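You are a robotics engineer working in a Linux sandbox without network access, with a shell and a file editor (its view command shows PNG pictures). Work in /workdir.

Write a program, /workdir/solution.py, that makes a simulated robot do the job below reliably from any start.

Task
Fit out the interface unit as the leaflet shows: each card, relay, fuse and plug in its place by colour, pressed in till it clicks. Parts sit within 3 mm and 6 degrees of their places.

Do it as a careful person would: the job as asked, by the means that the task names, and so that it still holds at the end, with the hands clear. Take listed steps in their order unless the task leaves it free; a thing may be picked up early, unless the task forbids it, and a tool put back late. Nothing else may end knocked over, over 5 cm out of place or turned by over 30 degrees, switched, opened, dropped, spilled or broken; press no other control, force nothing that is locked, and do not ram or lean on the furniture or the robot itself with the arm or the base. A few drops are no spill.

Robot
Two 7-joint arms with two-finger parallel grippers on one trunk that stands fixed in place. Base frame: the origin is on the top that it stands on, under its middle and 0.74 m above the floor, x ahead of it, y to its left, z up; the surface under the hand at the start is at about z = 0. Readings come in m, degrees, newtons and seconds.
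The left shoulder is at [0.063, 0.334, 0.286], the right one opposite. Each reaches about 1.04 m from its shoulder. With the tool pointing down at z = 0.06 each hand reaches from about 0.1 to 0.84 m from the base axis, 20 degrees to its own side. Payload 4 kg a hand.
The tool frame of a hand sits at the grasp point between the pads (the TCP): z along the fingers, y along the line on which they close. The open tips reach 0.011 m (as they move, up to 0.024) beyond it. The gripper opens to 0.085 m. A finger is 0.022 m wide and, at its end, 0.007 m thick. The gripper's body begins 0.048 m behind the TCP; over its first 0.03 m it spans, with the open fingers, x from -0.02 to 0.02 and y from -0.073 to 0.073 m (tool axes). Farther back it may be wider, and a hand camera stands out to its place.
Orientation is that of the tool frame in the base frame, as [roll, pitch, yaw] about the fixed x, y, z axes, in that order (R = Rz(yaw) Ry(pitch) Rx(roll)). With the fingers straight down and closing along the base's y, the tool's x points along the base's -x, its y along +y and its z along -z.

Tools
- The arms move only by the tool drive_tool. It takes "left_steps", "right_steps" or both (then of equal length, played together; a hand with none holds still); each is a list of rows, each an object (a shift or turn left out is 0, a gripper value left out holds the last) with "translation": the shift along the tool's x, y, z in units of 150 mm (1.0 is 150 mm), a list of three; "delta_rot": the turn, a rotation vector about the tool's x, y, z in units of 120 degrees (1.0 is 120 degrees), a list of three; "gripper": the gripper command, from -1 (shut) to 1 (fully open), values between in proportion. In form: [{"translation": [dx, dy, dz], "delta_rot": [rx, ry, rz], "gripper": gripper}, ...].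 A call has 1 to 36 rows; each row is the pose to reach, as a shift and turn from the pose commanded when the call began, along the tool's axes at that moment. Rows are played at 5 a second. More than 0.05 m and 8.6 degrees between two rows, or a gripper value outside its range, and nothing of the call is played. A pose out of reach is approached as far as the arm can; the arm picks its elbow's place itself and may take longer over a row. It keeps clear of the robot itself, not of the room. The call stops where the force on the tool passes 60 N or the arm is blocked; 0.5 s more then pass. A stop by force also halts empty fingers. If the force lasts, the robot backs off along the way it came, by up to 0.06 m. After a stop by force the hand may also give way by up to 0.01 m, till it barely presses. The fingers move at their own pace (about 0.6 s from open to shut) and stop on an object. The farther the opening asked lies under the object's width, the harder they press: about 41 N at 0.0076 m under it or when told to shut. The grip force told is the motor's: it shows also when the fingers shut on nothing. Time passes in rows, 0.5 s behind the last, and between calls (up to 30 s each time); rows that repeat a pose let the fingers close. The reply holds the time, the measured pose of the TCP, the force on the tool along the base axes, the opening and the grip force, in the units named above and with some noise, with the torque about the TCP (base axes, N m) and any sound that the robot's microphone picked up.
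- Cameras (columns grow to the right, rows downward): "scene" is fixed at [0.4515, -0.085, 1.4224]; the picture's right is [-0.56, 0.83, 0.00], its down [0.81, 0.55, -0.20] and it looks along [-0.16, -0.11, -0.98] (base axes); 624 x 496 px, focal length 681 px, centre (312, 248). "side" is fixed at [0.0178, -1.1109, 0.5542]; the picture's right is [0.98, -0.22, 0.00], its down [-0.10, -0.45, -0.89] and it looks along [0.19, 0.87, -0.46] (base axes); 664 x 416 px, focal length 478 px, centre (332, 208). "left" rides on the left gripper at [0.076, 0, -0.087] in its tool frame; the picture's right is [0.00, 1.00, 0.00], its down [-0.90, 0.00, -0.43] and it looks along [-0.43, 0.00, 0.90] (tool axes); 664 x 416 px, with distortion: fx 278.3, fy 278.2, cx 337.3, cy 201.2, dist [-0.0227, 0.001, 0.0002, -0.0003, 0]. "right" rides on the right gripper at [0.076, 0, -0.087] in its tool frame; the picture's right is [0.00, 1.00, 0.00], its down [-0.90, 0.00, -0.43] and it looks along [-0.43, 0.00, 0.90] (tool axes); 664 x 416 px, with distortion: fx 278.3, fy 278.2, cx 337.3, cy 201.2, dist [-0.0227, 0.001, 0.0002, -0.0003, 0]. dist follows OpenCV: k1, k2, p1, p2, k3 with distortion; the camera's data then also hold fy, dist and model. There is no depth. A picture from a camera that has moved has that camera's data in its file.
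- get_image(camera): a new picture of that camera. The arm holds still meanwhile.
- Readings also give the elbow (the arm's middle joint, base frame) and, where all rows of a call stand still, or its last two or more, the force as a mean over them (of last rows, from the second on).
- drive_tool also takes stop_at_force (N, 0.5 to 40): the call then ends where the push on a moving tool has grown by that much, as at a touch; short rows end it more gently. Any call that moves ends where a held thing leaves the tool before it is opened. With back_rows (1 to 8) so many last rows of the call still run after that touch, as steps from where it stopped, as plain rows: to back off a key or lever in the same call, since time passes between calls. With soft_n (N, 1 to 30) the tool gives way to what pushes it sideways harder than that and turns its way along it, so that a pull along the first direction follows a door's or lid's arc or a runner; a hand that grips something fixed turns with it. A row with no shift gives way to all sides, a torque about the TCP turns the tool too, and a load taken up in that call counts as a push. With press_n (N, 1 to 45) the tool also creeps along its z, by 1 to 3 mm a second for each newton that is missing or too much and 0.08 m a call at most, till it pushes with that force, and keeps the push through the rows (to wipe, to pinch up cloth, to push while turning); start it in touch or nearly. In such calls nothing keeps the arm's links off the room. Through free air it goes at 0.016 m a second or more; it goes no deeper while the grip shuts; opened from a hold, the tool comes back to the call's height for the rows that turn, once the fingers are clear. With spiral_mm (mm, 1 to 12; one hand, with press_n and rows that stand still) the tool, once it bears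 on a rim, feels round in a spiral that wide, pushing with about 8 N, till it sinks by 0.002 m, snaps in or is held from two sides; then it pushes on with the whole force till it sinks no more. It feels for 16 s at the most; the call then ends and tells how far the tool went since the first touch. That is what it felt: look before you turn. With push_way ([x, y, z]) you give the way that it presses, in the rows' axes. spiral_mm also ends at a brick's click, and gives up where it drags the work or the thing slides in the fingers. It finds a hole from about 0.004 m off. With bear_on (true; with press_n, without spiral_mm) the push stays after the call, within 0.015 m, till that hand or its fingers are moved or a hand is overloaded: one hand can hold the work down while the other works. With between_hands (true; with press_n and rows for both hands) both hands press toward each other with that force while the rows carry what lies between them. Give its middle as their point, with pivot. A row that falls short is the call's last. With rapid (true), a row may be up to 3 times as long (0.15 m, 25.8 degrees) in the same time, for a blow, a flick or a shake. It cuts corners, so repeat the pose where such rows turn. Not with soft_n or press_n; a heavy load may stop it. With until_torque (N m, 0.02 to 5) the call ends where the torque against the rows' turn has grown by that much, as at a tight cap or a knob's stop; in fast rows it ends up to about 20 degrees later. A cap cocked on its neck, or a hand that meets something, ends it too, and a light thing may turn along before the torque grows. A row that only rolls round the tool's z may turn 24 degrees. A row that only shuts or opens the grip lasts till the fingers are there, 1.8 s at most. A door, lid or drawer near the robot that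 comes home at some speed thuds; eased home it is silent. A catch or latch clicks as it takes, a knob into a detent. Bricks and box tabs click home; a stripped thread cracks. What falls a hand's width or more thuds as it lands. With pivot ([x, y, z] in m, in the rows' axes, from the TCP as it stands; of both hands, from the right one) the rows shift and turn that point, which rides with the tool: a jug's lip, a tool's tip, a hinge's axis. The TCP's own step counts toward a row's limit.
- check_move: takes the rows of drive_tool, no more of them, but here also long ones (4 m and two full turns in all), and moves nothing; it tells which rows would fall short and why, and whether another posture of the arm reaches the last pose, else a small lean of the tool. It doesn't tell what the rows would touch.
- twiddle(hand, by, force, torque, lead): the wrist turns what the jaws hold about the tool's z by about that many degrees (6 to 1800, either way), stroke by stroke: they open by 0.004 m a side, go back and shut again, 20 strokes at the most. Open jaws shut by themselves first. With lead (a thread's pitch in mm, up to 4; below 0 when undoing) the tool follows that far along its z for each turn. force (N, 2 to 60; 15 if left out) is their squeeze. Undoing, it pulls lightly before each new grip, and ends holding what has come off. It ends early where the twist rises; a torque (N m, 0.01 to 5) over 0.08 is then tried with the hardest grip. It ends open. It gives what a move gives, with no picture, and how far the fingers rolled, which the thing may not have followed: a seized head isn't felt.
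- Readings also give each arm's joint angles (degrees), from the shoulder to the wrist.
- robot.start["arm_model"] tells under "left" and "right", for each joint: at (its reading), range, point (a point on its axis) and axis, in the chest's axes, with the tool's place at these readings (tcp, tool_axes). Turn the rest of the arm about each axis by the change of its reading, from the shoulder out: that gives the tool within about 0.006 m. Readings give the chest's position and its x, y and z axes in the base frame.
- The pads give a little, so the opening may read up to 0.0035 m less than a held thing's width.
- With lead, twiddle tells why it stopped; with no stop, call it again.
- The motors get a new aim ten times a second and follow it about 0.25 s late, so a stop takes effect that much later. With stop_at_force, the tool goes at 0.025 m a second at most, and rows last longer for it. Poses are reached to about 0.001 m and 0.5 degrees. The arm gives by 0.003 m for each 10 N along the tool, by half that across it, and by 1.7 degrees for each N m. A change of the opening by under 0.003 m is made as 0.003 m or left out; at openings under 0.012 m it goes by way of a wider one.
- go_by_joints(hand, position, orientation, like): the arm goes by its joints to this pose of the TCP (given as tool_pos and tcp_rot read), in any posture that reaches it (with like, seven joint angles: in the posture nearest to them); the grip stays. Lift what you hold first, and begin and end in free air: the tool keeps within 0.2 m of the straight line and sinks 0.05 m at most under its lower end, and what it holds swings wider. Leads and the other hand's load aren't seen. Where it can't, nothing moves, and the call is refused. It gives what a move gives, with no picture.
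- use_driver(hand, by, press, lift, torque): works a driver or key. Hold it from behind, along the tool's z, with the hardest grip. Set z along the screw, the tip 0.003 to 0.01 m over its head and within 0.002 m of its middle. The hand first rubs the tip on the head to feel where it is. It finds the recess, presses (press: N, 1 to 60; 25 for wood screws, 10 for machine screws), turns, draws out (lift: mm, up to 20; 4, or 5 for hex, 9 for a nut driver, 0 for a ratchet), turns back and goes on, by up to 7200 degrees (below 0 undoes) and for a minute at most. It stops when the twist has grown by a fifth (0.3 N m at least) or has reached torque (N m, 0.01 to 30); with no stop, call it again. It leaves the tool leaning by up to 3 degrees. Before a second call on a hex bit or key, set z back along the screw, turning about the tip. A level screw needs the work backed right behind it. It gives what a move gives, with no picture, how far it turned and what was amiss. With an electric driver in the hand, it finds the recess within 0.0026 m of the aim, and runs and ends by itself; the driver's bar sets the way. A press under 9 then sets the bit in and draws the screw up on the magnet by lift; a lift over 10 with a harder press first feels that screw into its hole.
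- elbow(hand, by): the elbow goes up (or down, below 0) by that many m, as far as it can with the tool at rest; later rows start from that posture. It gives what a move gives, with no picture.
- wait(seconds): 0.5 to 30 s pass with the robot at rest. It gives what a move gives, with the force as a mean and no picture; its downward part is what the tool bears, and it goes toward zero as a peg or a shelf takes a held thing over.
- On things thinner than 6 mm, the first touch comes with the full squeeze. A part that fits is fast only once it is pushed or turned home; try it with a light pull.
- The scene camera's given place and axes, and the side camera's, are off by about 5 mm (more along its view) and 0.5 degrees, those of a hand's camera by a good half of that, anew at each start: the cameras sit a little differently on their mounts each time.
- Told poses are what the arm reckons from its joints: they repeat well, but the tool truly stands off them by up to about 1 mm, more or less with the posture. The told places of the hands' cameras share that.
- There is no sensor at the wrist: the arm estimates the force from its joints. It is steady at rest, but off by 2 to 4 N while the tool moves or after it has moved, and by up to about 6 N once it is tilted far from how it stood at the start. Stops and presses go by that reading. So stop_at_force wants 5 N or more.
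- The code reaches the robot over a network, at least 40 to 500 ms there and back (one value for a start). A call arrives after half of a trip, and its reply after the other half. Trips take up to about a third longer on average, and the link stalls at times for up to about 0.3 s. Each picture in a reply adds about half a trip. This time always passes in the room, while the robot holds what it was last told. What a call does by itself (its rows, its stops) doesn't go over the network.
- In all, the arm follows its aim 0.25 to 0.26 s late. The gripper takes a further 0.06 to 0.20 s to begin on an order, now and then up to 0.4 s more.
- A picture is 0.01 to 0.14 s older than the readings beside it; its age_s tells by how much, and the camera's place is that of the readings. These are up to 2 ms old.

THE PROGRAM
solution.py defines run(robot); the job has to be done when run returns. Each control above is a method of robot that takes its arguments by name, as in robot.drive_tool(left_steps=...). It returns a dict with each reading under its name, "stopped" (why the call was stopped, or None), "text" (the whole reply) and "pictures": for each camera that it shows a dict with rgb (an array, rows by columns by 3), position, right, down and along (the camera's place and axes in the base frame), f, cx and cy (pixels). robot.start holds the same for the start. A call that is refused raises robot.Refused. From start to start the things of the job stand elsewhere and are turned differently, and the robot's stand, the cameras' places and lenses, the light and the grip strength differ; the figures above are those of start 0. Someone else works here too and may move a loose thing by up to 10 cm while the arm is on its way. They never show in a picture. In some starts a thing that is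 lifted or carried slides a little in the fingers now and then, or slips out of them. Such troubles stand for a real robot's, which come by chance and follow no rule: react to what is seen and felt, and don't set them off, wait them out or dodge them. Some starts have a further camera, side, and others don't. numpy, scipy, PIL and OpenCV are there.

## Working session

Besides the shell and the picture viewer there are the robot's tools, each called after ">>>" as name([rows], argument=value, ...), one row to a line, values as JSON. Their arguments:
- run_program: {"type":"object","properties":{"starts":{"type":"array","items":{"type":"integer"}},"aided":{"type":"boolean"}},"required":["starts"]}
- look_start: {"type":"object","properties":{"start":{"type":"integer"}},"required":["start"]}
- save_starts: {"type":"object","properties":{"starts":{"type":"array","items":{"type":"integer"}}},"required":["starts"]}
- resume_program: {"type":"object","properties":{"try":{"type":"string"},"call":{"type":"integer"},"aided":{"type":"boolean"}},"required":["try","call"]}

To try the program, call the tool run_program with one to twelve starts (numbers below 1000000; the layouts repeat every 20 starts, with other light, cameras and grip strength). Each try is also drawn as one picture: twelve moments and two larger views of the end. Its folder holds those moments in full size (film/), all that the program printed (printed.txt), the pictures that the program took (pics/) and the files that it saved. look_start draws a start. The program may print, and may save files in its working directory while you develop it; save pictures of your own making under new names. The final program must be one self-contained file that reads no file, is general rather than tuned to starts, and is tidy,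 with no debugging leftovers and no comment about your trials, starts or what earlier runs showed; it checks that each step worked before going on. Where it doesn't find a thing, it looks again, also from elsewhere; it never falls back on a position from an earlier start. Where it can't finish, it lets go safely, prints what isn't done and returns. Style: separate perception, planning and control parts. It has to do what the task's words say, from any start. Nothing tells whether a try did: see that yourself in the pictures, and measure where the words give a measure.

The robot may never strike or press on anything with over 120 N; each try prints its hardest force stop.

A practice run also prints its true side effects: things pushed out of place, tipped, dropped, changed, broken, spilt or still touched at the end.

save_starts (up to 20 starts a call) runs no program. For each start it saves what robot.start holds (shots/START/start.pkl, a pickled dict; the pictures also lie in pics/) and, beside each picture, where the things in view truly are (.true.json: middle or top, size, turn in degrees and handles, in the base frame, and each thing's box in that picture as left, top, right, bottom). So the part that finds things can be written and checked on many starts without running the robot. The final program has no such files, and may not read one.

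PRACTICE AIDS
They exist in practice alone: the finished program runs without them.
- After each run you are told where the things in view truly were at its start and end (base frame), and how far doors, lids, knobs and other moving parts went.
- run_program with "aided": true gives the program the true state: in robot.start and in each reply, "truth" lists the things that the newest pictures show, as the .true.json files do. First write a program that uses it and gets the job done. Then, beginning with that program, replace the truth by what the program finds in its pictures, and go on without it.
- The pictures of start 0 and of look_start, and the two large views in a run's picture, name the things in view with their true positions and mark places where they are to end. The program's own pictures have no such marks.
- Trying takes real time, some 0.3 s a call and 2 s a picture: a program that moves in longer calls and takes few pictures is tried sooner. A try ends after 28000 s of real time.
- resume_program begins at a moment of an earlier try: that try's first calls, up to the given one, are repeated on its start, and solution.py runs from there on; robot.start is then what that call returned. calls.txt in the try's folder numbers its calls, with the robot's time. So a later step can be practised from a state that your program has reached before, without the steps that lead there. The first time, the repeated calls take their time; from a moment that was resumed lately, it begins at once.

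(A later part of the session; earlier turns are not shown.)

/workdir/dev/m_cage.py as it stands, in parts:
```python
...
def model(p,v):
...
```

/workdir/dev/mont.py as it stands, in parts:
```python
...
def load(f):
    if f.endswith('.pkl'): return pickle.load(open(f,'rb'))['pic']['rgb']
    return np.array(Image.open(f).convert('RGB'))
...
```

```bash
mkdir -p /workdir/dev/src; cd /workdir/dev/src; cat > 00_head.py <<'EOF'
"""Fit out the interface unit as its leaflet shows.

The program surveys the bench with the hand cameras, calibrates them on the unit, reads the leaflet and then fits
the cards, relays, fuses and plugs in the leaflet's order. Each part is found by fitting a box model to pictures,
taken with a grip that is clear both where it lies and where it goes, and pressed in until it clicks.

Lengths are in millimetres and angles in degrees; a pose is a 4 x 4 matrix in the base frame.
"""
import heapq
import itertools
from dataclasses import dataclass, field
from functools import cached_property, lru_cache

import cv2
import numpy as np
from scipy.optimize import linear_sum_assignment
from scipy.spatial.transform import Rotation

# ======================================================================================================================
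# Geometry
# ======================================================================================================================

UP = np.array([0.0, 0.0, 1.0])


def pose_of(rotation=np.eye(3), position=(0, 0, 0)):
    rotation, position = np.asarray(rotation, float), np.asarray(position, float)
    pose = np.zeros(np.broadcast_shapes(rotation.shape[:-2], position.shape[:-1]) + (4, 4))
    pose[..., :3, :3], pose[..., :3, 3], pose[..., 3, 3] = rotation, position, 1
    return pose


def shift(x=0.0, y=0.0, z=0.0):
    return pose_of(position=(x, y, z))


def turn(axis, degrees):
    angles = np.asarray(degrees, float)
    matrices = Rotation.from_euler(axis, angles.reshape(-1, 1), degrees=True).as_matrix()
    return pose_of(matrices.reshape(angles.shape + (3, 3)))


def flat_pose(x, y, yaw):
    return shift(x, y) @ turn("z", yaw)


def twist(vector):
    """The pose of a small motion, given as a shift and a rotation vector."""
    return pose_of(Rotation.from_rotvec(vector[3:], degrees=True).as_matrix(), vector[:3])


def twist_of(pose):
    return np.r_[pose[:3, 3], Rotation.from_matrix(pose[:3, :3]).as_rotvec(degrees=True)]


def inverse(pose):
    back = np.swapaxes(pose[..., :3, :3], -1, -2)
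    return pose_of(back, -(back @ pose[..., :3, 3:])[..., 0])


def apply(pose, points):
    return np.asarray(points, float) @ pose[:3, :3].T + pose[:3, 3]


def raised(pose, height):
    return shift(z=height) @ pose


def unit(vectors):
    return vectors / (np.linalg.norm(vectors, axis=-1, keepdims=True) + 1e-12)


def difference(a, b):
    """Distance and angle between two poses."""
    step = twist_of(inverse(a) @ b)
    return np.linalg.norm(step[:3]), np.linalg.norm(step[3:])


def ramp(values, low, high):
    return np.clip((values - low) / (high - low), 0, 1)


class Solids:
    """A set of boxes, each with a pose, half sizes and a radius by which it is rounded out."""

    def __init__(self, poses=(), half=(), radius=0.0):
        self.poses = np.asarray(poses, float).reshape(-1, 4, 4)
        self.half = np.asarray(half, float).reshape(-1, 3)
        self.radius = np.broadcast_to(np.asarray(radius, float), len(self.half))

    def __add__(self, other):
        return Solids(np.r_[self.poses, other.poses], np.r_[self.half, other.half], np.r_[self.radius, other.radius])

    def __len__(self):
        return len(self.half)

    def __getitem__(self, index):
        return Solids(self.poses[index], self.half[index], self.radius[index])

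    def at(self, pose):
        return Solids(pose @ self.poses, self.half, self.radius)

    def grown(self, margin):
        return Solids(self.poses, self.half, self.radius + margin)

    def corners(self):
        signs = np.array(list(itertools.product((-1, 1), repeat=3)))
        local = signs * (self.half + self.radius[:, None])[:, None]
        return local @ np.swapaxes(self.poses[:, :3, :3], 1, 2) + self.poses[:, None, :3, 3]

    def hide(self, eye, points):
        """For each point, whether a box lies between it and the eye."""
        if not len(self):
            return np.zeros(len(points), bool)
        rotations = self.poses[:, :3, :3]
        start = ((eye - self.poses[:, :3, 3])[:, None] @ rotations)
        way = (points - eye)[None] @ rotations
        way[np.abs(way) < 1e-9] = 1e-9
        half = (self.half + self.radius[:, None] - 0.15)[:, None]
        first, second = (-half - start) / way, (half - start) / way
        enter, leave = np.minimum(first, second).max(-1), np.maximum(first, second).min(-1)
        return ((enter < leave) & (enter < 1) & (leave > 0)).any(0)

    def gaps(self, poses, body, cap=40.0):
        """Least distance to a body for each row of poses (rows x boxes of the body), capped, by separating axes."""
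        result = np.full(len(poses), cap)
        if not len(self) or not len(poses):
            return result
        centres = poses[..., :3, 3].reshape(-1, 3)
        local = (centres[None] - self.poses[:, None, :3, 3]) @ self.poses[:, :3, :3]
        outside = local - np.clip(local, -self.half[:, None], self.half[:, None])
        size = np.tile(np.linalg.norm(body.half, axis=1) + body.radius, len(poses))
        own, other = np.nonzero(np.linalg.norm(outside, axis=-1) - size - self.radius[:, None] < cap)
        row, box = np.divmod(other, len(body))
        axes = np.swapaxes(poses[row, box, :3, :3], 1, 2) @ self.poses[own, :3, :3]
        crossed = np.cross(np.eye(3)[None, :, None], axes[:, None]).reshape(-1, 9, 3)
        tests = unit(np.concatenate([np.broadcast_to(np.eye(3), axes.shape), axes, crossed,
                                     outside[own, other][:, None]], axis=1))
        apart = (np.abs(tests @ local[own, other][..., None]) - np.abs(tests) @ self.half[own][..., None]
                 - np.abs(tests @ np.swapaxes(axes, 1, 2)) @ body.half[box][..., None])[..., 0]
        apart[np.linalg.norm(tests, axis=-1) < 0.5] = -np.inf
        np.minimum.at(result, row, apart.max(1) - self.radius[own] - body.radius[box])
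        return result


def box(xs, ys, zs, radius=0.0):
    """A box from its extents; a single number stands for a size that is centred on zero."""
    limits = np.array([(-e / 2, e / 2) if np.isscalar(e) else sorted(e) for e in (xs, ys, zs)], float)
    return Solids(shift(*limits.mean(1)), np.diff(limits, axis=1)[:, 0] / 2, radius)


def joined(solids):
    return sum(solids, Solids())


def box_edges(solids):
    pairs = [(a, a | bit) for a in range(8) for bit in (1, 2, 4) if not a & bit]
    return solids.corners()[:, pairs].reshape(-1, 2, 3)


def outline(points):
    points = np.asarray(points, float)
    return np.stack([points, np.roll(points, -1, axis=0)], axis=1)


def rectangle(x, y, z, width, length):
    return outline([(x + a * width / 2, y + b * length / 2, z) for a, b in ((-1, -1), (1, -1), (1, 1), (-1, 1))])


def ring(x, y, z, radius, sides=6):
    angles = np.arange(sides) * 2 * np.pi / sides
    reach = radius / np.cos(np.pi / sides)
    return outline(np.c_[x + reach * np.cos(angles), y + reach * np.sin(angles), np.full(sides, z)])


EOF
cat > 10_models.py <<'EOF'
# ======================================================================================================================
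# Models of the hardware. Seen from the front of a thing, x runs to the right, y to the back and z up.
# ======================================================================================================================


@dataclass(eq=False)
class Shape:
    """What a thing looks like: its boxes, and the lines along which its pictures show edges."""
    solids: Solids
    edges: np.ndarray


@dataclass(eq=False)
class Kind(Shape):
    """A kind of part. Its origin is under the middle of its foot."""
    name: str = ""
    finish: tuple = ()          # for each box: "paint" (the part's colour), "dark", "metal" or "other"
    holds: dict = field(default_factory=dict)   # closing axis -> the box that the pads may take along it
    foot: float = 0.0           # how deep it goes into a socket
    lift: float = 50.0          # how far it is raised before it is carried off
    symmetric: bool = True      # whether it is the same after half a turn about its z

    @cached_property
    def height(self):
        return self.solids.corners()[..., 2].max()

    @cached_property
    def middle(self):
        return np.array([0, 0, self.height / 2])

    @property
    def turns(self):
        return [np.eye(4), turn("z", 180)] if self.symmetric else [np.eye(4)]


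def make_kind(name, boxes, marks=(), **more):
    solids = joined(b for b, _ in boxes)
    return Kind(solids, np.concatenate([box_edges(solids), *marks]), name, tuple(f for _, f in boxes), **more)


RELAY = make_kind(
    "relay", [(box(12, 18, (0, 8)), "dark"), (box(21, 28, (8, 12)), "dark"), (box(21, 28, (12, 44)), "paint")],
    [rectangle(0, 0, 44, 9, 14)], foot=8,
    holds={0: box(21, 28, (8, 44)), 1: box(21, 28, (8, 44)), 2: box(12, 18, (0, 44))})
FUSE = make_kind(
    "fuse", [(box(4, 24, (0, 10)), "metal"), (box(9, 29, (10, 29)), "paint"), (box(11, 30, (29, 32)), "paint")],
    foot=10, holds={0: box(11, 30, (10, 32)), 1: box(9, 30, (10, 32)), 2: box(4, 24, (0, 32))})
PLUG = make_kind(
    "plug", [(box(8, 24, (0, 9)), "paint"), (box(15, 27, (9, 28)), "paint")],
    [ring(0, 5 * i, 28.5, 1.9, 4) for i in range(-2, 3)], foot=9,
    holds={0: box(15, 27, (9, 28)), 1: box(15, 27, (9, 28)), 2: box(8, 24, (0, 28))})
CARD = make_kind(
    "card", [(box(6, (-22, 34), (0, 8)), "other"), (box(10, (-28, 40), (8, 18)), "other"),
             (box(1.6, 100, (11, 98)), "other"), (box(24, 120, (98, 100.5)), "paint"),
             (box(14, 30, (100.5, 120.5)), "paint")],
    [ring(0, y, 101, 2.6) for y in (-55, 55)] + [rectangle(0, -33, 100.5, 18, 30)],
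    foot=8, lift=140, symmetric=False, holds={1: box(14, 30, (100.5, 120.5))})

# The sockets of the unit in the order of the leaflet: the kind each takes and the pose of a part that sits home in it.
CAGE_X, CAGE_TOP, CAGE_PITCH = -92.0, 110.0, 25.4
ROW_X, RELAY_Y, FUSE_Y = (20, 60, 100, 140), 34.0, -40.0
SOCKETS = ([(CARD, shift(CAGE_X + CAGE_PITCH * i, 0, 16)) for i in range(-2, 3)]
           + [(RELAY, shift(x, RELAY_Y, 24)) for x in ROW_X]
           + [(FUSE, shift(x, FUSE_Y, 16)) for x in ROW_X[:2]]
           + [(PLUG, shift(x, FUSE_Y, 17)) for x in ROW_X[2:]])
COLOURS = {CARD: ("red", "white", "yellow", "green", "blue"), RELAY: ("orange", "orange", "purple", "purple"),
           FUSE: ("pink", "teal"), PLUG: ("green", "green")}


def make_unit():
    solids = box(324, 148, (0, 10)) + box((CAGE_X - 66, CAGE_X + 66), 120, (10, 24))
    edges = [rectangle(0, 0, 10, 324, 148)]
    for i, x in enumerate(ROW_X):
        solids += box((x - 14, x + 14), (RELAY_Y - 32, RELAY_Y + 32), (16, 32))
        solids += box((x - 10, x + 10), (FUSE_Y - 19, FUSE_Y + 19), (10, 26))
        edges += [rectangle(x, RELAY_Y, 32, 27.9, 63.8), rectangle(x, RELAY_Y, 32, 12.7, 18.7),
                  rectangle(x, FUSE_Y, 26, 19.8, 37.7), rectangle(x, FUSE_Y, 26, 4.5 if i < 2 else 8.5, 24.5)]
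        edges += [ring(x + dx, RELAY_Y + dy, 33, 2.8) for dx in (-8, 0, 8) for dy in (-25, 25)]
    for side in (-1, 1):
        solids += box((CAGE_X + 66 * side, CAGE_X + 68.5 * side), 132, (10, CAGE_TOP))
        rail = box((CAGE_X - 66, CAGE_X + 66), (54.5 * side, 64 * side), (98, CAGE_TOP))
        solids += rail
        edges.append(box_edges(rail))
        for i in range(-2, 3):
            x = CAGE_X + CAGE_PITCH * i
            solids += box((x - 4.4, x + 4.4), (47 * side, 54 * side), (24, 108))
    edges += [rectangle(CAGE_X + CAGE_PITCH * i, 6, 24, 6.6, 56.6) for i in range(-2, 3)]
    return Shape(solids, np.concatenate(edges))


UNIT = make_unit()
UNIT_BULK = (box(324, 148, (0, 10)) + box(22, 190, (0, 8)) + box((CAGE_X - 69, CAGE_X + 69), 132, (0, CAGE_TOP))
             + box((6, 160), (RELAY_Y - 32, RELAY_Y + 32), (0, 33)) + box((10, 150), (FUSE_Y - 19, FUSE_Y + 19), (0, 26)))

# The holder for the small parts, with the pose of a part that stands in each pocket.
HOLDER_TOP = 16.0
POCKETS = [(kind, shift(x, y, HOLDER_TOP - kind.foot))
           for y, kinds in ((32, [RELAY] * 4), (-32, [PLUG, FUSE] * 2)) for x, kind in zip((-69, -23, 23, 69), kinds)]
HOLDER = Shape(box(190, 120, (0, HOLDER_TOP)), np.concatenate(
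    [box_edges(box(190, 120, (0, HOLDER_TOP)))]
    + [rectangle(*seat[:2, 3], HOLDER_TOP, *(2 * kind.solids.half[0, :2] + 2)) for kind, seat in POCKETS]))

# The rack for the cards, with the pose of a card in each slot.
SLOTS = [shift(40 * i, 0, 6) for i in range(-2, 3)]
RACK = Shape(box(200, 120, (0, 40)), box_edges(box(200, 120, (0, 40))))

# The robot's own fixed parts: the two shoulder columns and the mast between them.
ROBOT_BULK = (box((60, 60), (330, 330), (0, 290), 52) + box((60, 60), (-330, -330), (0, 290), 52)
              + box((-20, 20), 40, (0, 40), 32) + box((-130, 62), 56, (40, 130)) + box((-260, 20), 70, (130, 1300)))

CAMERA_MOUNT = pose_of(np.array([[0, 1, 0], [-0.903, 0, -0.4297], [-0.4297, 0, 0.903]]).T, (76.4, 0, -87))
PAD_WIDTH, PAD_LENGTH, FULL_OPENING = 22.0, 38.0, 85.0


def finger_tip(opening):
    """How far the finger tips reach beyond the TCP; they swing on links as they open."""
    return 24 - 57 + np.sqrt(57 ** 2 - (opening / 2 - 6) ** 2)


def fingers(opening, closed_to=None):
    """Pads and finger backs, swept from one opening to a narrower one."""
    inner = opening if closed_to is None else closed_to
    near, far = finger_tip(opening) - PAD_LENGTH, finger_tip(inner)
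    return joined(box(PAD_WIDTH, (side * inner / 2, side * (opening / 2 + 7)), (near, far))
                  + box(16, (side * (inner / 2 + 7), side * (opening / 2 + 14)), (near, far - 6)) for side in (-1, 1))


def finger_links(opening):
    tip, half = finger_tip(opening), opening / 2
    return (joined(box(36, (side * (half - 4), side * (half + 37)), (tip - 56, tip - 39))
                   + box(40, (side * (half - 8), side * min(75, half + 47)), (tip - 76, tip - 56)) for side in (-1, 1))
            + box(40, 2 * min(75, half + 54), (-105, max(tip - 76, -50))))


HAND_BODY = (box(50, 50, (-186, -117), 14) + box((-59, -35), 38, (-126, -84)) + box((35, 86), 96, (-180, -130))
             + box(28, 28, (-28, 0)).at(CAMERA_MOUNT) + box(0, 0, (-310, -200), 46))


def hand_bulk(opening, closed_to=None):
    """Everything from the wrist on, with more room kept around the parts that are farther from the finger tips."""
    return fingers(opening, closed_to) + finger_links(opening).grown(1.5) + HAND_BODY.grown(4)


EOF
cat > 30_kin.py <<'EOF'
# ======================================================================================================================
# Planning: arm postures and routes
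# ======================================================================================================================

ELBOW_SWINGS = np.array([0, -15, 15, -30, 30, -45, 45, -60, 60])
PARKED = np.array([0.0, -5, 0, 45, 0, 45, 0])


def zyz_angles(rotations, flip):
    """Angles of turns about z, y and z that make up the rotations; flip (1 or -1) is the sign of the middle one."""
    first = np.arctan2(flip * rotations[..., 1, 2], flip * rotations[..., 0, 2])
    middle = flip * np.arccos(np.clip(rotations[..., 2, 2], -1, 1))
    last = np.arctan2(flip * rotations[..., 2, 1], -flip * rotations[..., 2, 0])
    return np.degrees(np.stack([first, middle, last], axis=-1))


class Kinematics:
    """One arm: three joints at the shoulder, one at the elbow and three at the wrist."""

    def __init__(self, model, chest):
        self.limits = np.array(model["range"], float)
        self.axes, self.points = np.zeros((7, 3)), np.zeros((7, 3))
        moved = np.eye(4)
        for i, reading in enumerate(model["at"]):
            back = inverse(moved) @ chest
            self.axes[i] = unit(back[:3, :3] @ model["axis"][i])
            self.points[i] = apply(back, 1000 * np.array(model["point"][i]))
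            moved = moved @ self.joint_motion(i, np.array([reading]))[0]
        tool_axes = Rotation.from_matrix(np.array(model["tool_axes"]).T).as_matrix()
        self.home = inverse(moved) @ chest @ pose_of(tool_axes, 1000 * np.array(model["tcp"]))
        self.signs = np.sign(self.axes.sum(1))
        heights = np.r_[self.points[[1, 3, 5], 2], self.home[2, 3]]
        self.shoulder = np.r_[self.points[0, :2], heights[0]]
        self.upper, self.fore, self.hand = np.diff(heights)
        self.links = joined(box(0, 0, (0, length), radius).at(shift(*self.points[joint]))
                            for joint, length, radius in ((1, self.upper, 62), (3, self.fore, 58)))

    def joint_motion(self, joint, angles):
        rotations = Rotation.from_rotvec(np.outer(angles, self.axes[joint]), degrees=True).as_matrix()
        return pose_of(rotations, self.points[joint] - rotations @ self.points[joint])

    def forward(self, postures):
        """The tool's poses and the poses of the two long links, for rows of joint angles."""
        postures = np.atleast_2d(postures)
        chain = list(itertools.accumulate((self.joint_motion(i, postures[:, i]) for i in range(7)), np.matmul))
        return chain[6] @ self.home, np.stack([chain[2], chain[4]], axis=1) @ self.links.poses

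    def tool(self, posture):
        return self.forward(posture)[0][0]

    def postures(self, tools):
        """Joint angles (tools x options x 7) for the elbow swings and both wrist bends, and how strained each is."""
        span = tools[:, None, :3, 3] - self.hand * tools[:, None, :3, 2] - self.shoulder
        distance, ahead = np.linalg.norm(span, axis=-1, keepdims=True), unit(span)
        along = np.clip((distance ** 2 + self.upper ** 2 - self.fore ** 2) / (2 * distance), -self.upper, self.upper)
        aside = unit(np.cross(UP, ahead))
        swing = np.radians(ELBOW_SWINGS)[:, None]
        outward = np.cross(ahead, aside) * np.cos(swing) + aside * np.sin(swing)
        upper = (ahead * along + outward * np.sqrt(self.upper ** 2 - along ** 2)) / self.upper
        hinge = np.cross(outward, ahead)
        bend = np.degrees(np.arccos(np.clip((upper * unit(span - self.upper * upper)).sum(-1), -1, 1)))
        frames = np.stack([np.cross(hinge, upper), hinge, upper], axis=-1)
        forward, backward = zyz_angles(frames, 1), zyz_angles(frames, -1)
        shoulder = np.where(np.abs(forward[..., 2:]) <= 90, forward, backward)
        forearm = frames @ turn("y", bend)[..., :3, :3]
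        wrist = np.swapaxes(forearm, -1, -2) @ tools[:, None, :3, :3] @ self.home[:3, :3].T
        angles = np.concatenate([np.concatenate([shoulder, bend[..., None], zyz_angles(wrist, flip)], axis=-1)
                                 for flip in (1, -1)], axis=1) * self.signs
        room = np.minimum(angles - self.limits[:, 0], self.limits[:, 1] - angles) - (10, 4, 10, 2, 10, 4, 8)
        room[..., 3] = np.minimum(room[..., 3], angles[..., 3] - 22)
        strain = (np.exp(-np.maximum(room, 0) / 6).sum(-1) + np.tile(np.abs(ELBOW_SWINGS), 2) / 90
                  + np.abs(angles[..., 4]) / 180)
        return angles, np.where(room.min(-1) > 0, strain, np.inf)

    def best_postures(self, tools, rise, obstacles):
        """For each pose the easiest posture at the top of a straight rise from it, and its cost (inf if none)."""
        low, strain = self.postures(tools)
        high, strain_high = self.postures(raised(tools, rise))
        costs = np.maximum(strain, strain_high)
        costs[np.abs(high - low)[..., 3:].max(-1) > 70] = np.inf
        open_ones = np.nonzero(np.isfinite(costs))
        gaps = obstacles.gaps(self.forward(low[open_ones])[1], self.links, 50) if len(open_ones[0]) else 0
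        costs[open_ones] += np.where(gaps > 10, (50 - gaps) / 40, np.inf)
        best, rows = costs.argmin(1), np.arange(len(tools))
        return high[rows, best], costs[rows, best]

    def nudged(self, posture, offset):
        """A posture near the given one whose tool is shifted by the offset, leaning where it has to."""
        goal = shift(*offset) @ self.tool(posture)
        weights = np.array([1, 1, 1, 0.7, 0.7, 0.7])
        for _ in range(8):
            tools = self.forward(posture + np.r_[np.zeros((1, 7)), np.eye(7)])[0]
            errors = np.array([twist_of(inverse(goal) @ tool) for tool in tools]) * weights
            slopes = errors[1:] - errors[0]
            step = np.linalg.solve(slopes @ slopes.T + 0.3 * np.eye(7), -slopes @ errors[0])
            posture = np.clip(posture + np.clip(step, -15, 15), self.limits[:, 0] + 4, self.limits[:, 1] - 4)
        return posture

    def bulk(self, posture, opening):
        tools, links = self.forward(posture)
        return Solids(links[0], self.links.half, self.links.radius) + hand_bulk(opening).at(tools[0])


def plan_route(kinematics, start, goal, load, obstacles, link_obstacles, barred=()):
    """Postures between which the joints can move evenly while the arm and its load keep clear; None if none is found."""

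    def gaps(postures):
        tools, links = kinematics.forward(postures)
        return np.minimum(obstacles.gaps(tools[:, None] @ load.poses, load, 25),
                          link_obstacles.gaps(links, kinematics.links, 25))

    end_gaps = gaps([start, goal])
    end_points = kinematics.forward([start, goal])[0][:, :3, 3]

    def is_clear(a, b):
        if any(np.abs(np.r_[a, b] - leg).max() < 2 for leg in barred):
            return False
        postures = np.linspace(a, b, int(np.abs(a - b).max() / 2) + 3)
        away = np.linalg.norm(kinematics.forward(postures)[0][:, None, :3, 3] - end_points, axis=-1)
        return (gaps(postures) >= np.minimum(18, (end_gaps - 1.5 + 0.15 * away).min(1))).all()

    nodes = [start, goal]
    for offsets in ([], [(0, 0, 50), (0, 0, 110), (0, 0, 200)],
                    [(x, y, z) for x, y in ((90, 0), (-70, 0), (30, 90), (30, -90)) for z in (90, 220)] + [(0, 0, 350)]):
        nodes += [kinematics.nudged(posture, offset) for offset in offsets
                  for posture in (start, goal, (start + goal) / 2)]
        queue, reached = [(0.0, 0.0, (0,))], set()
        while queue:
            _, length, path = heapq.heappop(queue)
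            last = path[-1]
            if last in reached or (len(path) > 1 and not is_clear(nodes[path[-2]], nodes[last])):
                continue
            if last == 1:
                return [nodes[i] for i in path[1:]]
            reached.add(last)
            for i in set(range(len(nodes))) - reached:
                total = length + np.linalg.norm(nodes[i] - nodes[last]) + 10
                heapq.heappush(queue, (total + np.linalg.norm(nodes[i] - goal), total, path + (i,)))
    return None


EOF
cd ..; cat src/00_head.py src/10_models.py src/30_kin.py > /tmp/k.py; cat >> /tmp/k.py <<'EOF'
import pickle,time
s=pickle.load(open('/workdir/shots/2/start.pkl','rb'))
for h in ('left','right'):
    K=Kinematics(s['arm_model'][h],pose_of(np.array(s['chest axes']).T,1000*np.array(s['chest position'])))
    print(K.axes.round(2).tolist(),K.points.round(1).tolist(),K.home.round(2).tolist(),K.upper,K.fore,K.hand)
    q=np.array(s[h+'_joint angles']); T=K.tool(q); print(T[:3,3],s[h+'_tool_pos'])
    a,c=K.postures(T[None]); 
    for x,y in zip(a[0][:4],c[0]): print(x.round(1),y.round(2),np.round(difference(K.tool(x),T),1))
print(K.tool([-132.7, -24.2, -112.0, 125.9, -60.3, 78.8, -36.0])[:3,3],K.tool([82.2, 28.2, 34.7, 78.5, -15.9, 78.3, -47.3])[:3,3])
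EOF
python3 /tmp/k.py
```

```text
[[0.0, 0.0, -1.0], [0.0, 1.0, 0.0], [-0.0, 0.0, 1.0], [0.0, 1.0, 0.0], [-0.0, -0.0, 1.0], [0.0, 1.0, -0.0], [-0.0, -0.0, 1.0]] [[60.1, 329.9, 157.4], [60.1, 335.2, 285.7], [60.0, 341.7, 496.1], [60.1, 335.3, 706.5], [60.1, 328.9, 914.9], [60.1, 328.7, 1020.8], [60.0, 328.5, 1188.3]] [[-1.0, -0.0, -0.0, 59.98], [0.0, -1.0, -0.0, 328.45], [-0.0, -0.0, 1.0, 1330.28], [0.0, 0.0, 0.0, 1.0]] 420.77989452529715 314.2960591216513 309.5004942925568
[442.90584327 122.20165182 317.70627111] [0.4429, 0.1223, 0.318]
[ 28.5  17.6  -0.   83.3  -0.   79.1 151.6] 0.08 [1.3 0. ]
[ 53.4  20.3  36.   83.3 -12.   80.3 163. ] 0.75 [7.8 0. ]
[  3.5  20.3 -36.   83.3  11.9  80.3 140.2] 0.25 [7.8 0. ]
[ 67.4  26.6  61.3  83.3 -23.3  83.7 173.9] inf [12.7  0. ]
[[0.0, 0.0, 1.0], [-0.0, 1.0, 0.0], [0.0, -0.0, -1.0], [-0.0, 1.0, 0.0], [0.0, 0.0, -1.0], [-0.0, 1.0, 0.0], [0.0, 0.0, -1.0]] [[60.1, -330.1, 157.4], [60.1, -335.4, 285.7], [60.0, -341.8, 496.1], [60.0, -335.5, 706.5], [60.0, -329.2, 915.0], [60.0, -329.0, 1020.9], [60.0, -328.9, 1188.4]] [[-1.0, 0.0, -0.0, 60.03], [-0.0, -1.0, -0.0, -328.86], [-0.0, -0.0, 1.0, 1330.36], [0.0, 0.0, 0.0, 1.0]] 420.8081112691976 314.352720716754 309.5014006987253
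[ 462.77658687 -286.45767234  358.55252374] [0.4626, -0.2857, 0.3588]
[ 6.100e+00  1.260e+01 -0.000e+00  8.260e+01 -1.000e-01  8.480e+01
  1.739e+02] inf [1.3 0. ]
[-26.   15.8 -43.7  82.6  10.8  85.8 162.6] 0.72 [9.3 0. ]
[  38.3   15.8   43.7   82.6  -11.    85.8 -174.9] inf [9.2 0. ]
[-40.   22.9 -69.3  82.6  21.3  88.9 151.8] 0.55 [14.2  0. ]
[ 352.66905291 -137.21773418  220.17508308] [296.69071685  99.18805319 279.26926347]
```

```bash
cd /workdir; ls; ls dev dev/src runs; cat dev/src/00_head.py dev/src/10_models.py
```

```text
dev
pics
runs
shots
solution.py
start0
view
dev:
cage.par
cam.py
exp1.py
exp2.py
exp3.py
exp4.py
fit0.py
lib0.py
m_cage.py
m_unit.py
mont.py
src
unit.par

dev/src:
00_head.py
10_models.py
30_kin.py

runs:
002_start2
003_start2
004_start2
005_start2
006_start2
007_start2
"""Fit out the interface unit as its leaflet shows.

The program surveys the bench with the hand cameras, calibrates them on the unit, reads the leaflet and then fits
the cards, relays, fuses and plugs in the leaflet's order. Each part is found by fitting a box model to pictures,
taken with a grip that is clear both where it lies and where it goes, and pressed in until it clicks.

Lengths are in millimetres and angles in degrees; a pose is a 4 x 4 matrix in the base frame.
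"""
import heapq
import itertools
from dataclasses import dataclass, field
from functools import cached_property, lru_cache

import cv2
import numpy as np
from scipy.optimize import linear_sum_assignment
from scipy.spatial.transform import Rotation

# ======================================================================================================================
# Geometry
# ======================================================================================================================

UP = np.array([0.0, 0.0, 1.0])


def pose_of(rotation=np.eye(3), position=(0, 0, 0)):
    rotation, position = np.asarray(rotation, float), np.asarray(position, float)
    pose = np.zeros(np.broadcast_shapes(rotation.shape[:-2], position.shape[:-1]) + (4, 4))
    pose[..., :3, :3], pose[..., :3, 3], pose[..., 3, 3] = rotation, position, 1
    return pose


def shift(x=0.0, y=0.0, z=0.0):
    return pose_of(position=(x, y, z))


def turn(axis, degrees):
    angles = np.asarray(degrees, float)
    matrices = Rotation.from_euler(axis, angles.reshape(-1, 1), degrees=True).as_matrix()
    return pose_of(matrices.reshape(angles.shape + (3, 3)))


def flat_pose(x, y, yaw):
    return shift(x, y) @ turn("z", yaw)


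def twist(vector):
    """The pose of a small motion, given as a shift and a rotation vector."""
    return pose_of(Rotation.from_rotvec(vector[3:], degrees=True).as_matrix(), vector[:3])


def twist_of(pose):
    return np.r_[pose[:3, 3], Rotation.from_matrix(pose[:3, :3]).as_rotvec(degrees=True)]


def inverse(pose):
    back = np.swapaxes(pose[..., :3, :3], -1, -2)
    return pose_of(back, -(back @ pose[..., :3, 3:])[..., 0])


def apply(pose, points):
    return np.asarray(points, float) @ pose[:3, :3].T + pose[:3, 3]


def raised(pose, height):
    return shift(z=height) @ pose


def unit(vectors):
    return vectors / (np.linalg.norm(vectors, axis=-1, keepdims=True) + 1e-12)


def difference(a, b):
    """Distance and angle between two poses."""
    step = twist_of(inverse(a) @ b)
    return np.linalg.norm(step[:3]), np.linalg.norm(step[3:])


def ramp(values, low, high):
    return np.clip((values - low) / (high - low), 0, 1)


class Solids:
    """A set of boxes, each with a pose, half sizes and a radius by which it is rounded out."""

    def __init__(self, poses=(), half=(), radius=0.0):
        self.poses = np.asarray(poses, float).reshape(-1, 4, 4)
        self.half = np.asarray(half, float).reshape(-1, 3)
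        self.radius = np.broadcast_to(np.asarray(radius, float), len(self.half))

    def __add__(self, other):
        return Solids(np.r_[self.poses, other.poses], np.r_[self.half, other.half], np.r_[self.radius, other.radius])

    def __len__(self):
        return len(self.half)

    def __getitem__(self, index):
        return Solids(self.poses[index], self.half[index], self.radius[index])

    def at(self, pose):
        return Solids(pose @ self.poses, self.half, self.radius)

    def grown(self, margin):
        return Solids(self.poses, self.half, self.radius + margin)

    def corners(self):
        signs = np.array(list(itertools.product((-1, 1), repeat=3)))
        local = signs * (self.half + self.radius[:, None])[:, None]
        return local @ np.swapaxes(self.poses[:, :3, :3], 1, 2) + self.poses[:, None, :3, 3]

    def hide(self, eye, points):
        """For each point, whether a box lies between it and the eye."""
        if not len(self):
            return np.zeros(len(points), bool)
        rotations = self.poses[:, :3, :3]
        start = ((eye - self.poses[:, :3, 3])[:, None] @ rotations)
        way = (points - eye)[None] @ rotations
        way[np.abs(way) < 1e-9] = 1e-9
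        half = (self.half + self.radius[:, None] - 0.15)[:, None]
        first, second = (-half - start) / way, (half - start) / way
        enter, leave = np.minimum(first, second).max(-1), np.maximum(first, second).min(-1)
        return ((enter < leave) & (enter < 1) & (leave > 0)).any(0)

    def gaps(self, poses, body, cap=40.0):
        """Least distance to a body for each row of poses (rows x boxes of the body), capped, by separating axes."""
        result = np.full(len(poses), cap)
        if not len(self) or not len(poses):
            return result
        centres = poses[..., :3, 3].reshape(-1, 3)
        local = (centres[None] - self.poses[:, None, :3, 3]) @ self.poses[:, :3, :3]
        outside = local - np.clip(local, -self.half[:, None], self.half[:, None])
        size = np.tile(np.linalg.norm(body.half, axis=1) + body.radius, len(poses))
        own, other = np.nonzero(np.linalg.norm(outside, axis=-1) - size - self.radius[:, None] < cap)
        row, box = np.divmod(other, len(body))
        axes = np.swapaxes(poses[row, box, :3, :3], 1, 2) @ self.poses[own, :3, :3]
        crossed = np.cross(np.eye(3)[None, :, None], axes[:, None]).reshape(-1, 9, 3)
        tests = unit(np.concatenate([np.broadcast_to(np.eye(3), axes.shape), axes, crossed,
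                                     outside[own, other][:, None]], axis=1))
        apart = (np.abs(tests @ local[own, other][..., None]) - np.abs(tests) @ self.half[own][..., None]
                 - np.abs(tests @ np.swapaxes(axes, 1, 2)) @ body.half[box][..., None])[..., 0]
        apart[np.linalg.norm(tests, axis=-1) < 0.5] = -np.inf
        np.minimum.at(result, row, apart.max(1) - self.radius[own] - body.radius[box])
        return result


def box(xs, ys, zs, radius=0.0):
    """A box from its extents; a single number stands for a size that is centred on zero."""
    limits = np.array([(-e / 2, e / 2) if np.isscalar(e) else sorted(e) for e in (xs, ys, zs)], float)
    return Solids(shift(*limits.mean(1)), np.diff(limits, axis=1)[:, 0] / 2, radius)


def joined(solids):
    return sum(solids, Solids())


def box_edges(solids):
    pairs = [(a, a | bit) for a in range(8) for bit in (1, 2, 4) if not a & bit]
    return solids.corners()[:, pairs].reshape(-1, 2, 3)


def outline(points):
    points = np.asarray(points, float)
    return np.stack([points, np.roll(points, -1, axis=0)], axis=1)


def rectangle(x, y, z, width, length):
    return outline([(x + a * width / 2, y + b * length / 2, z) for a, b in ((-1, -1), (1, -1), (1, 1), (-1, 1))])


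def ring(x, y, z, radius, sides=6):
    angles = np.arange(sides) * 2 * np.pi / sides
    reach = radius / np.cos(np.pi / sides)
    return outline(np.c_[x + reach * np.cos(angles), y + reach * np.sin(angles), np.full(sides, z)])


# ======================================================================================================================
# Models of the hardware. Seen from the front of a thing, x runs to the right, y to the back and z up.
# ======================================================================================================================


@dataclass(eq=False)
class Shape:
    """What a thing looks like: its boxes, and the lines along which its pictures show edges."""
    solids: Solids
    edges: np.ndarray


@dataclass(eq=False)
class Kind(Shape):
    """A kind of part. Its origin is under the middle of its foot."""
    name: str = ""
    finish: tuple = ()          # for each box: "paint" (the part's colour), "dark", "metal" or "other"
    holds: dict = field(default_factory=dict)   # closing axis -> the box that the pads may take along it
    foot: float = 0.0           # how deep it goes into a socket
    lift: float = 50.0          # how far it is raised before it is carried off
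    symmetric: bool = True      # whether it is the same after half a turn about its z

    @cached_property
    def height(self):
        return self.solids.corners()[..., 2].max()

    @cached_property
    def middle(self):
        return np.array([0, 0, self.height / 2])

    @property
    def turns(self):
        return [np.eye(4), turn("z", 180)] if self.symmetric else [np.eye(4)]


def make_kind(name, boxes, marks=(), **more):
    solids = joined(b for b, _ in boxes)
    return Kind(solids, np.concatenate([box_edges(solids), *marks]), name, tuple(f for _, f in boxes), **more)


RELAY = make_kind(
    "relay", [(box(12, 18, (0, 8)), "dark"), (box(21, 28, (8, 12)), "dark"), (box(21, 28, (12, 44)), "paint")],
    [rectangle(0, 0, 44, 9, 14)], foot=8,
    holds={0: box(21, 28, (8, 44)), 1: box(21, 28, (8, 44)), 2: box(12, 18, (0, 44))})
FUSE = make_kind(
    "fuse", [(box(4, 24, (0, 10)), "metal"), (box(9, 29, (10, 29)), "paint"), (box(11, 30, (29, 32)), "paint")],
    foot=10, holds={0: box(11, 30, (10, 32)), 1: box(9, 30, (10, 32)), 2: box(4, 24, (0, 32))})
PLUG = make_kind(
    "plug", [(box(8, 24, (0, 9)), "paint"), (box(15, 27, (9, 28)), "paint")],
    [ring(0, 5 * i, 28.5, 1.9, 4) for i in range(-2, 3)], foot=9,
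    holds={0: box(15, 27, (9, 28)), 1: box(15, 27, (9, 28)), 2: box(8, 24, (0, 28))})
CARD = make_kind(
    "card", [(box(6, (-22, 34), (0, 8)), "other"), (box(10, (-28, 40), (8, 18)), "other"),
             (box(1.6, 100, (11, 98)), "other"), (box(24, 120, (98, 100.5)), "paint"),
             (box(14, 30, (100.5, 120.5)), "paint")],
    [ring(0, y, 101, 2.6) for y in (-55, 55)] + [rectangle(0, -33, 100.5, 18, 30)],
    foot=8, lift=140, symmetric=False, holds={1: box(14, 30, (100.5, 120.5))})

# The sockets of the unit in the order of the leaflet: the kind each takes and the pose of a part that sits home in it.
CAGE_X, CAGE_TOP, CAGE_PITCH = -92.0, 110.0, 25.4
ROW_X, RELAY_Y, FUSE_Y = (20, 60, 100, 140), 34.0, -40.0
SOCKETS = ([(CARD, shift(CAGE_X + CAGE_PITCH * i, 0, 16)) for i in range(-2, 3)]
           + [(RELAY, shift(x, RELAY_Y, 24)) for x in ROW_X]
           + [(FUSE, shift(x, FUSE_Y, 16)) for x in ROW_X[:2]]
           + [(PLUG, shift(x, FUSE_Y, 17)) for x in ROW_X[2:]])
COLOURS = {CARD: ("red", "white", "yellow", "green", "blue"), RELAY: ("orange", "orange", "purple", "purple"),
           FUSE: ("pink", "teal"), PLUG: ("green", "green")}


def make_unit():
    solids = box(324, 148, (0, 10)) + box((CAGE_X - 66, CAGE_X + 66), 120, (10, 24))
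    edges = [rectangle(0, 0, 10, 324, 148)]
    for i, x in enumerate(ROW_X):
        solids += box((x - 14, x + 14), (RELAY_Y - 32, RELAY_Y + 32), (16, 32))
        solids += box((x - 10, x + 10), (FUSE_Y - 19, FUSE_Y + 19), (10, 26))
        edges += [rectangle(x, RELAY_Y, 32, 27.9, 63.8), rectangle(x, RELAY_Y, 32, 12.7, 18.7),
                  rectangle(x, FUSE_Y, 26, 19.8, 37.7), rectangle(x, FUSE_Y, 26, 4.5 if i < 2 else 8.5, 24.5)]
        edges += [ring(x + dx, RELAY_Y + dy, 33, 2.8) for dx in (-8, 0, 8) for dy in (-25, 25)]
    for side in (-1, 1):
        solids += box((CAGE_X + 66 * side, CAGE_X + 68.5 * side), 132, (10, CAGE_TOP))
        rail = box((CAGE_X - 66, CAGE_X + 66), (54.5 * side, 64 * side), (98, CAGE_TOP))
        solids += rail
        edges.append(box_edges(rail))
        for i in range(-2, 3):
            x = CAGE_X + CAGE_PITCH * i
            solids += box((x - 4.4, x + 4.4), (47 * side, 54 * side), (24, 108))
    edges += [rectangle(CAGE_X + CAGE_PITCH * i, 6, 24, 6.6, 56.6) for i in range(-2, 3)]
    return Shape(solids, np.concatenate(edges))


UNIT = make_unit()
UNIT_BULK = (box(324, 148, (0, 10)) + box(22, 190, (0, 8)) + box((CAGE_X - 69, CAGE_X + 69), 132, (0, CAGE_TOP))
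             + box((6, 160), (RELAY_Y - 32, RELAY_Y + 32), (0, 33)) + box((10, 150), (FUSE_Y - 19, FUSE_Y + 19), (0, 26)))

# The holder for the small parts, with the pose of a part that stands in each pocket.
HOLDER_TOP = 16.0
POCKETS = [(kind, shift(x, y, HOLDER_TOP - kind.foot))
           for y, kinds in ((32, [RELAY] * 4), (-32, [PLUG, FUSE] * 2)) for x, kind in zip((-69, -23, 23, 69), kinds)]
HOLDER = Shape(box(190, 120, (0, HOLDER_TOP)), np.concatenate(
    [box_edges(box(190, 120, (0, HOLDER_TOP)))]
    + [rectangle(*seat[:2, 3], HOLDER_TOP, *(2 * kind.solids.half[0, :2] + 2)) for kind, seat in POCKETS]))

# The rack for the cards, with the pose of a card in each slot.
SLOTS = [shift(40 * i, 0, 6) for i in range(-2, 3)]
RACK = Shape(box(200, 120, (0, 40)), box_edges(box(200, 120, (0, 40))))

# The robot's own fixed parts: the two shoulder columns and the mast between them.
ROBOT_BULK = (box((60, 60), (330, 330), (0, 290), 52) + box((60, 60), (-330, -330), (0, 290), 52)
              + box((-20, 20), 40, (0, 40), 32) + box((-130, 62), 56, (40, 130)) + box((-260, 20), 70, (130, 1300)))

CAMERA_MOUNT = pose_of(np.array([[0, 1, 0], [-0.903, 0, -0.4297], [-0.4297, 0, 0.903]]).T, (76.4, 0, -87))
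PAD_WIDTH, PAD_LENGTH, FULL_OPENING = 22.0, 38.0, 85.0


def finger_tip(opening):
    """How far the finger tips reach beyond the TCP; they swing on links as they open."""
    return 24 - 57 + np.sqrt(57 ** 2 - (opening / 2 - 6) ** 2)


def fingers(opening, closed_to=None):
    """Pads and finger backs, swept from one opening to a narrower one."""
    inner = opening if closed_to is None else closed_to
    near, far = finger_tip(opening) - PAD_LENGTH, finger_tip(inner)
    return joined(box(PAD_WIDTH, (side * inner / 2, side * (opening / 2 + 7)), (near, far))
                  + box(16, (side * (inner / 2 + 7), side * (opening / 2 + 14)), (near, far - 6)) for side in (-1, 1))


def finger_links(opening):
    tip, half = finger_tip(opening), opening / 2
    return (joined(box(36, (side * (half - 4), side * (half + 37)), (tip - 56, tip - 39))
                   + box(40, (side * (half - 8), side * min(75, half + 47)), (tip - 76, tip - 56)) for side in (-1, 1))
            + box(40, 2 * min(75, half + 54), (-105, max(tip - 76, -50))))


HAND_BODY = (box(50, 50, (-186, -117), 14) + box((-59, -35), 38, (-126, -84)) + box((35, 86), 96, (-180, -130))
             + box(28, 28, (-28, 0)).at(CAMERA_MOUNT) + box(0, 0, (-310, -200), 46))


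def hand_bulk(opening, closed_to=None):
    """Everything from the wrist on, with more room kept around the parts that are farther from the finger tips."""
    return fingers(opening, closed_to) + finger_links(opening).grown(1.5) + HAND_BODY.grown(4)
```

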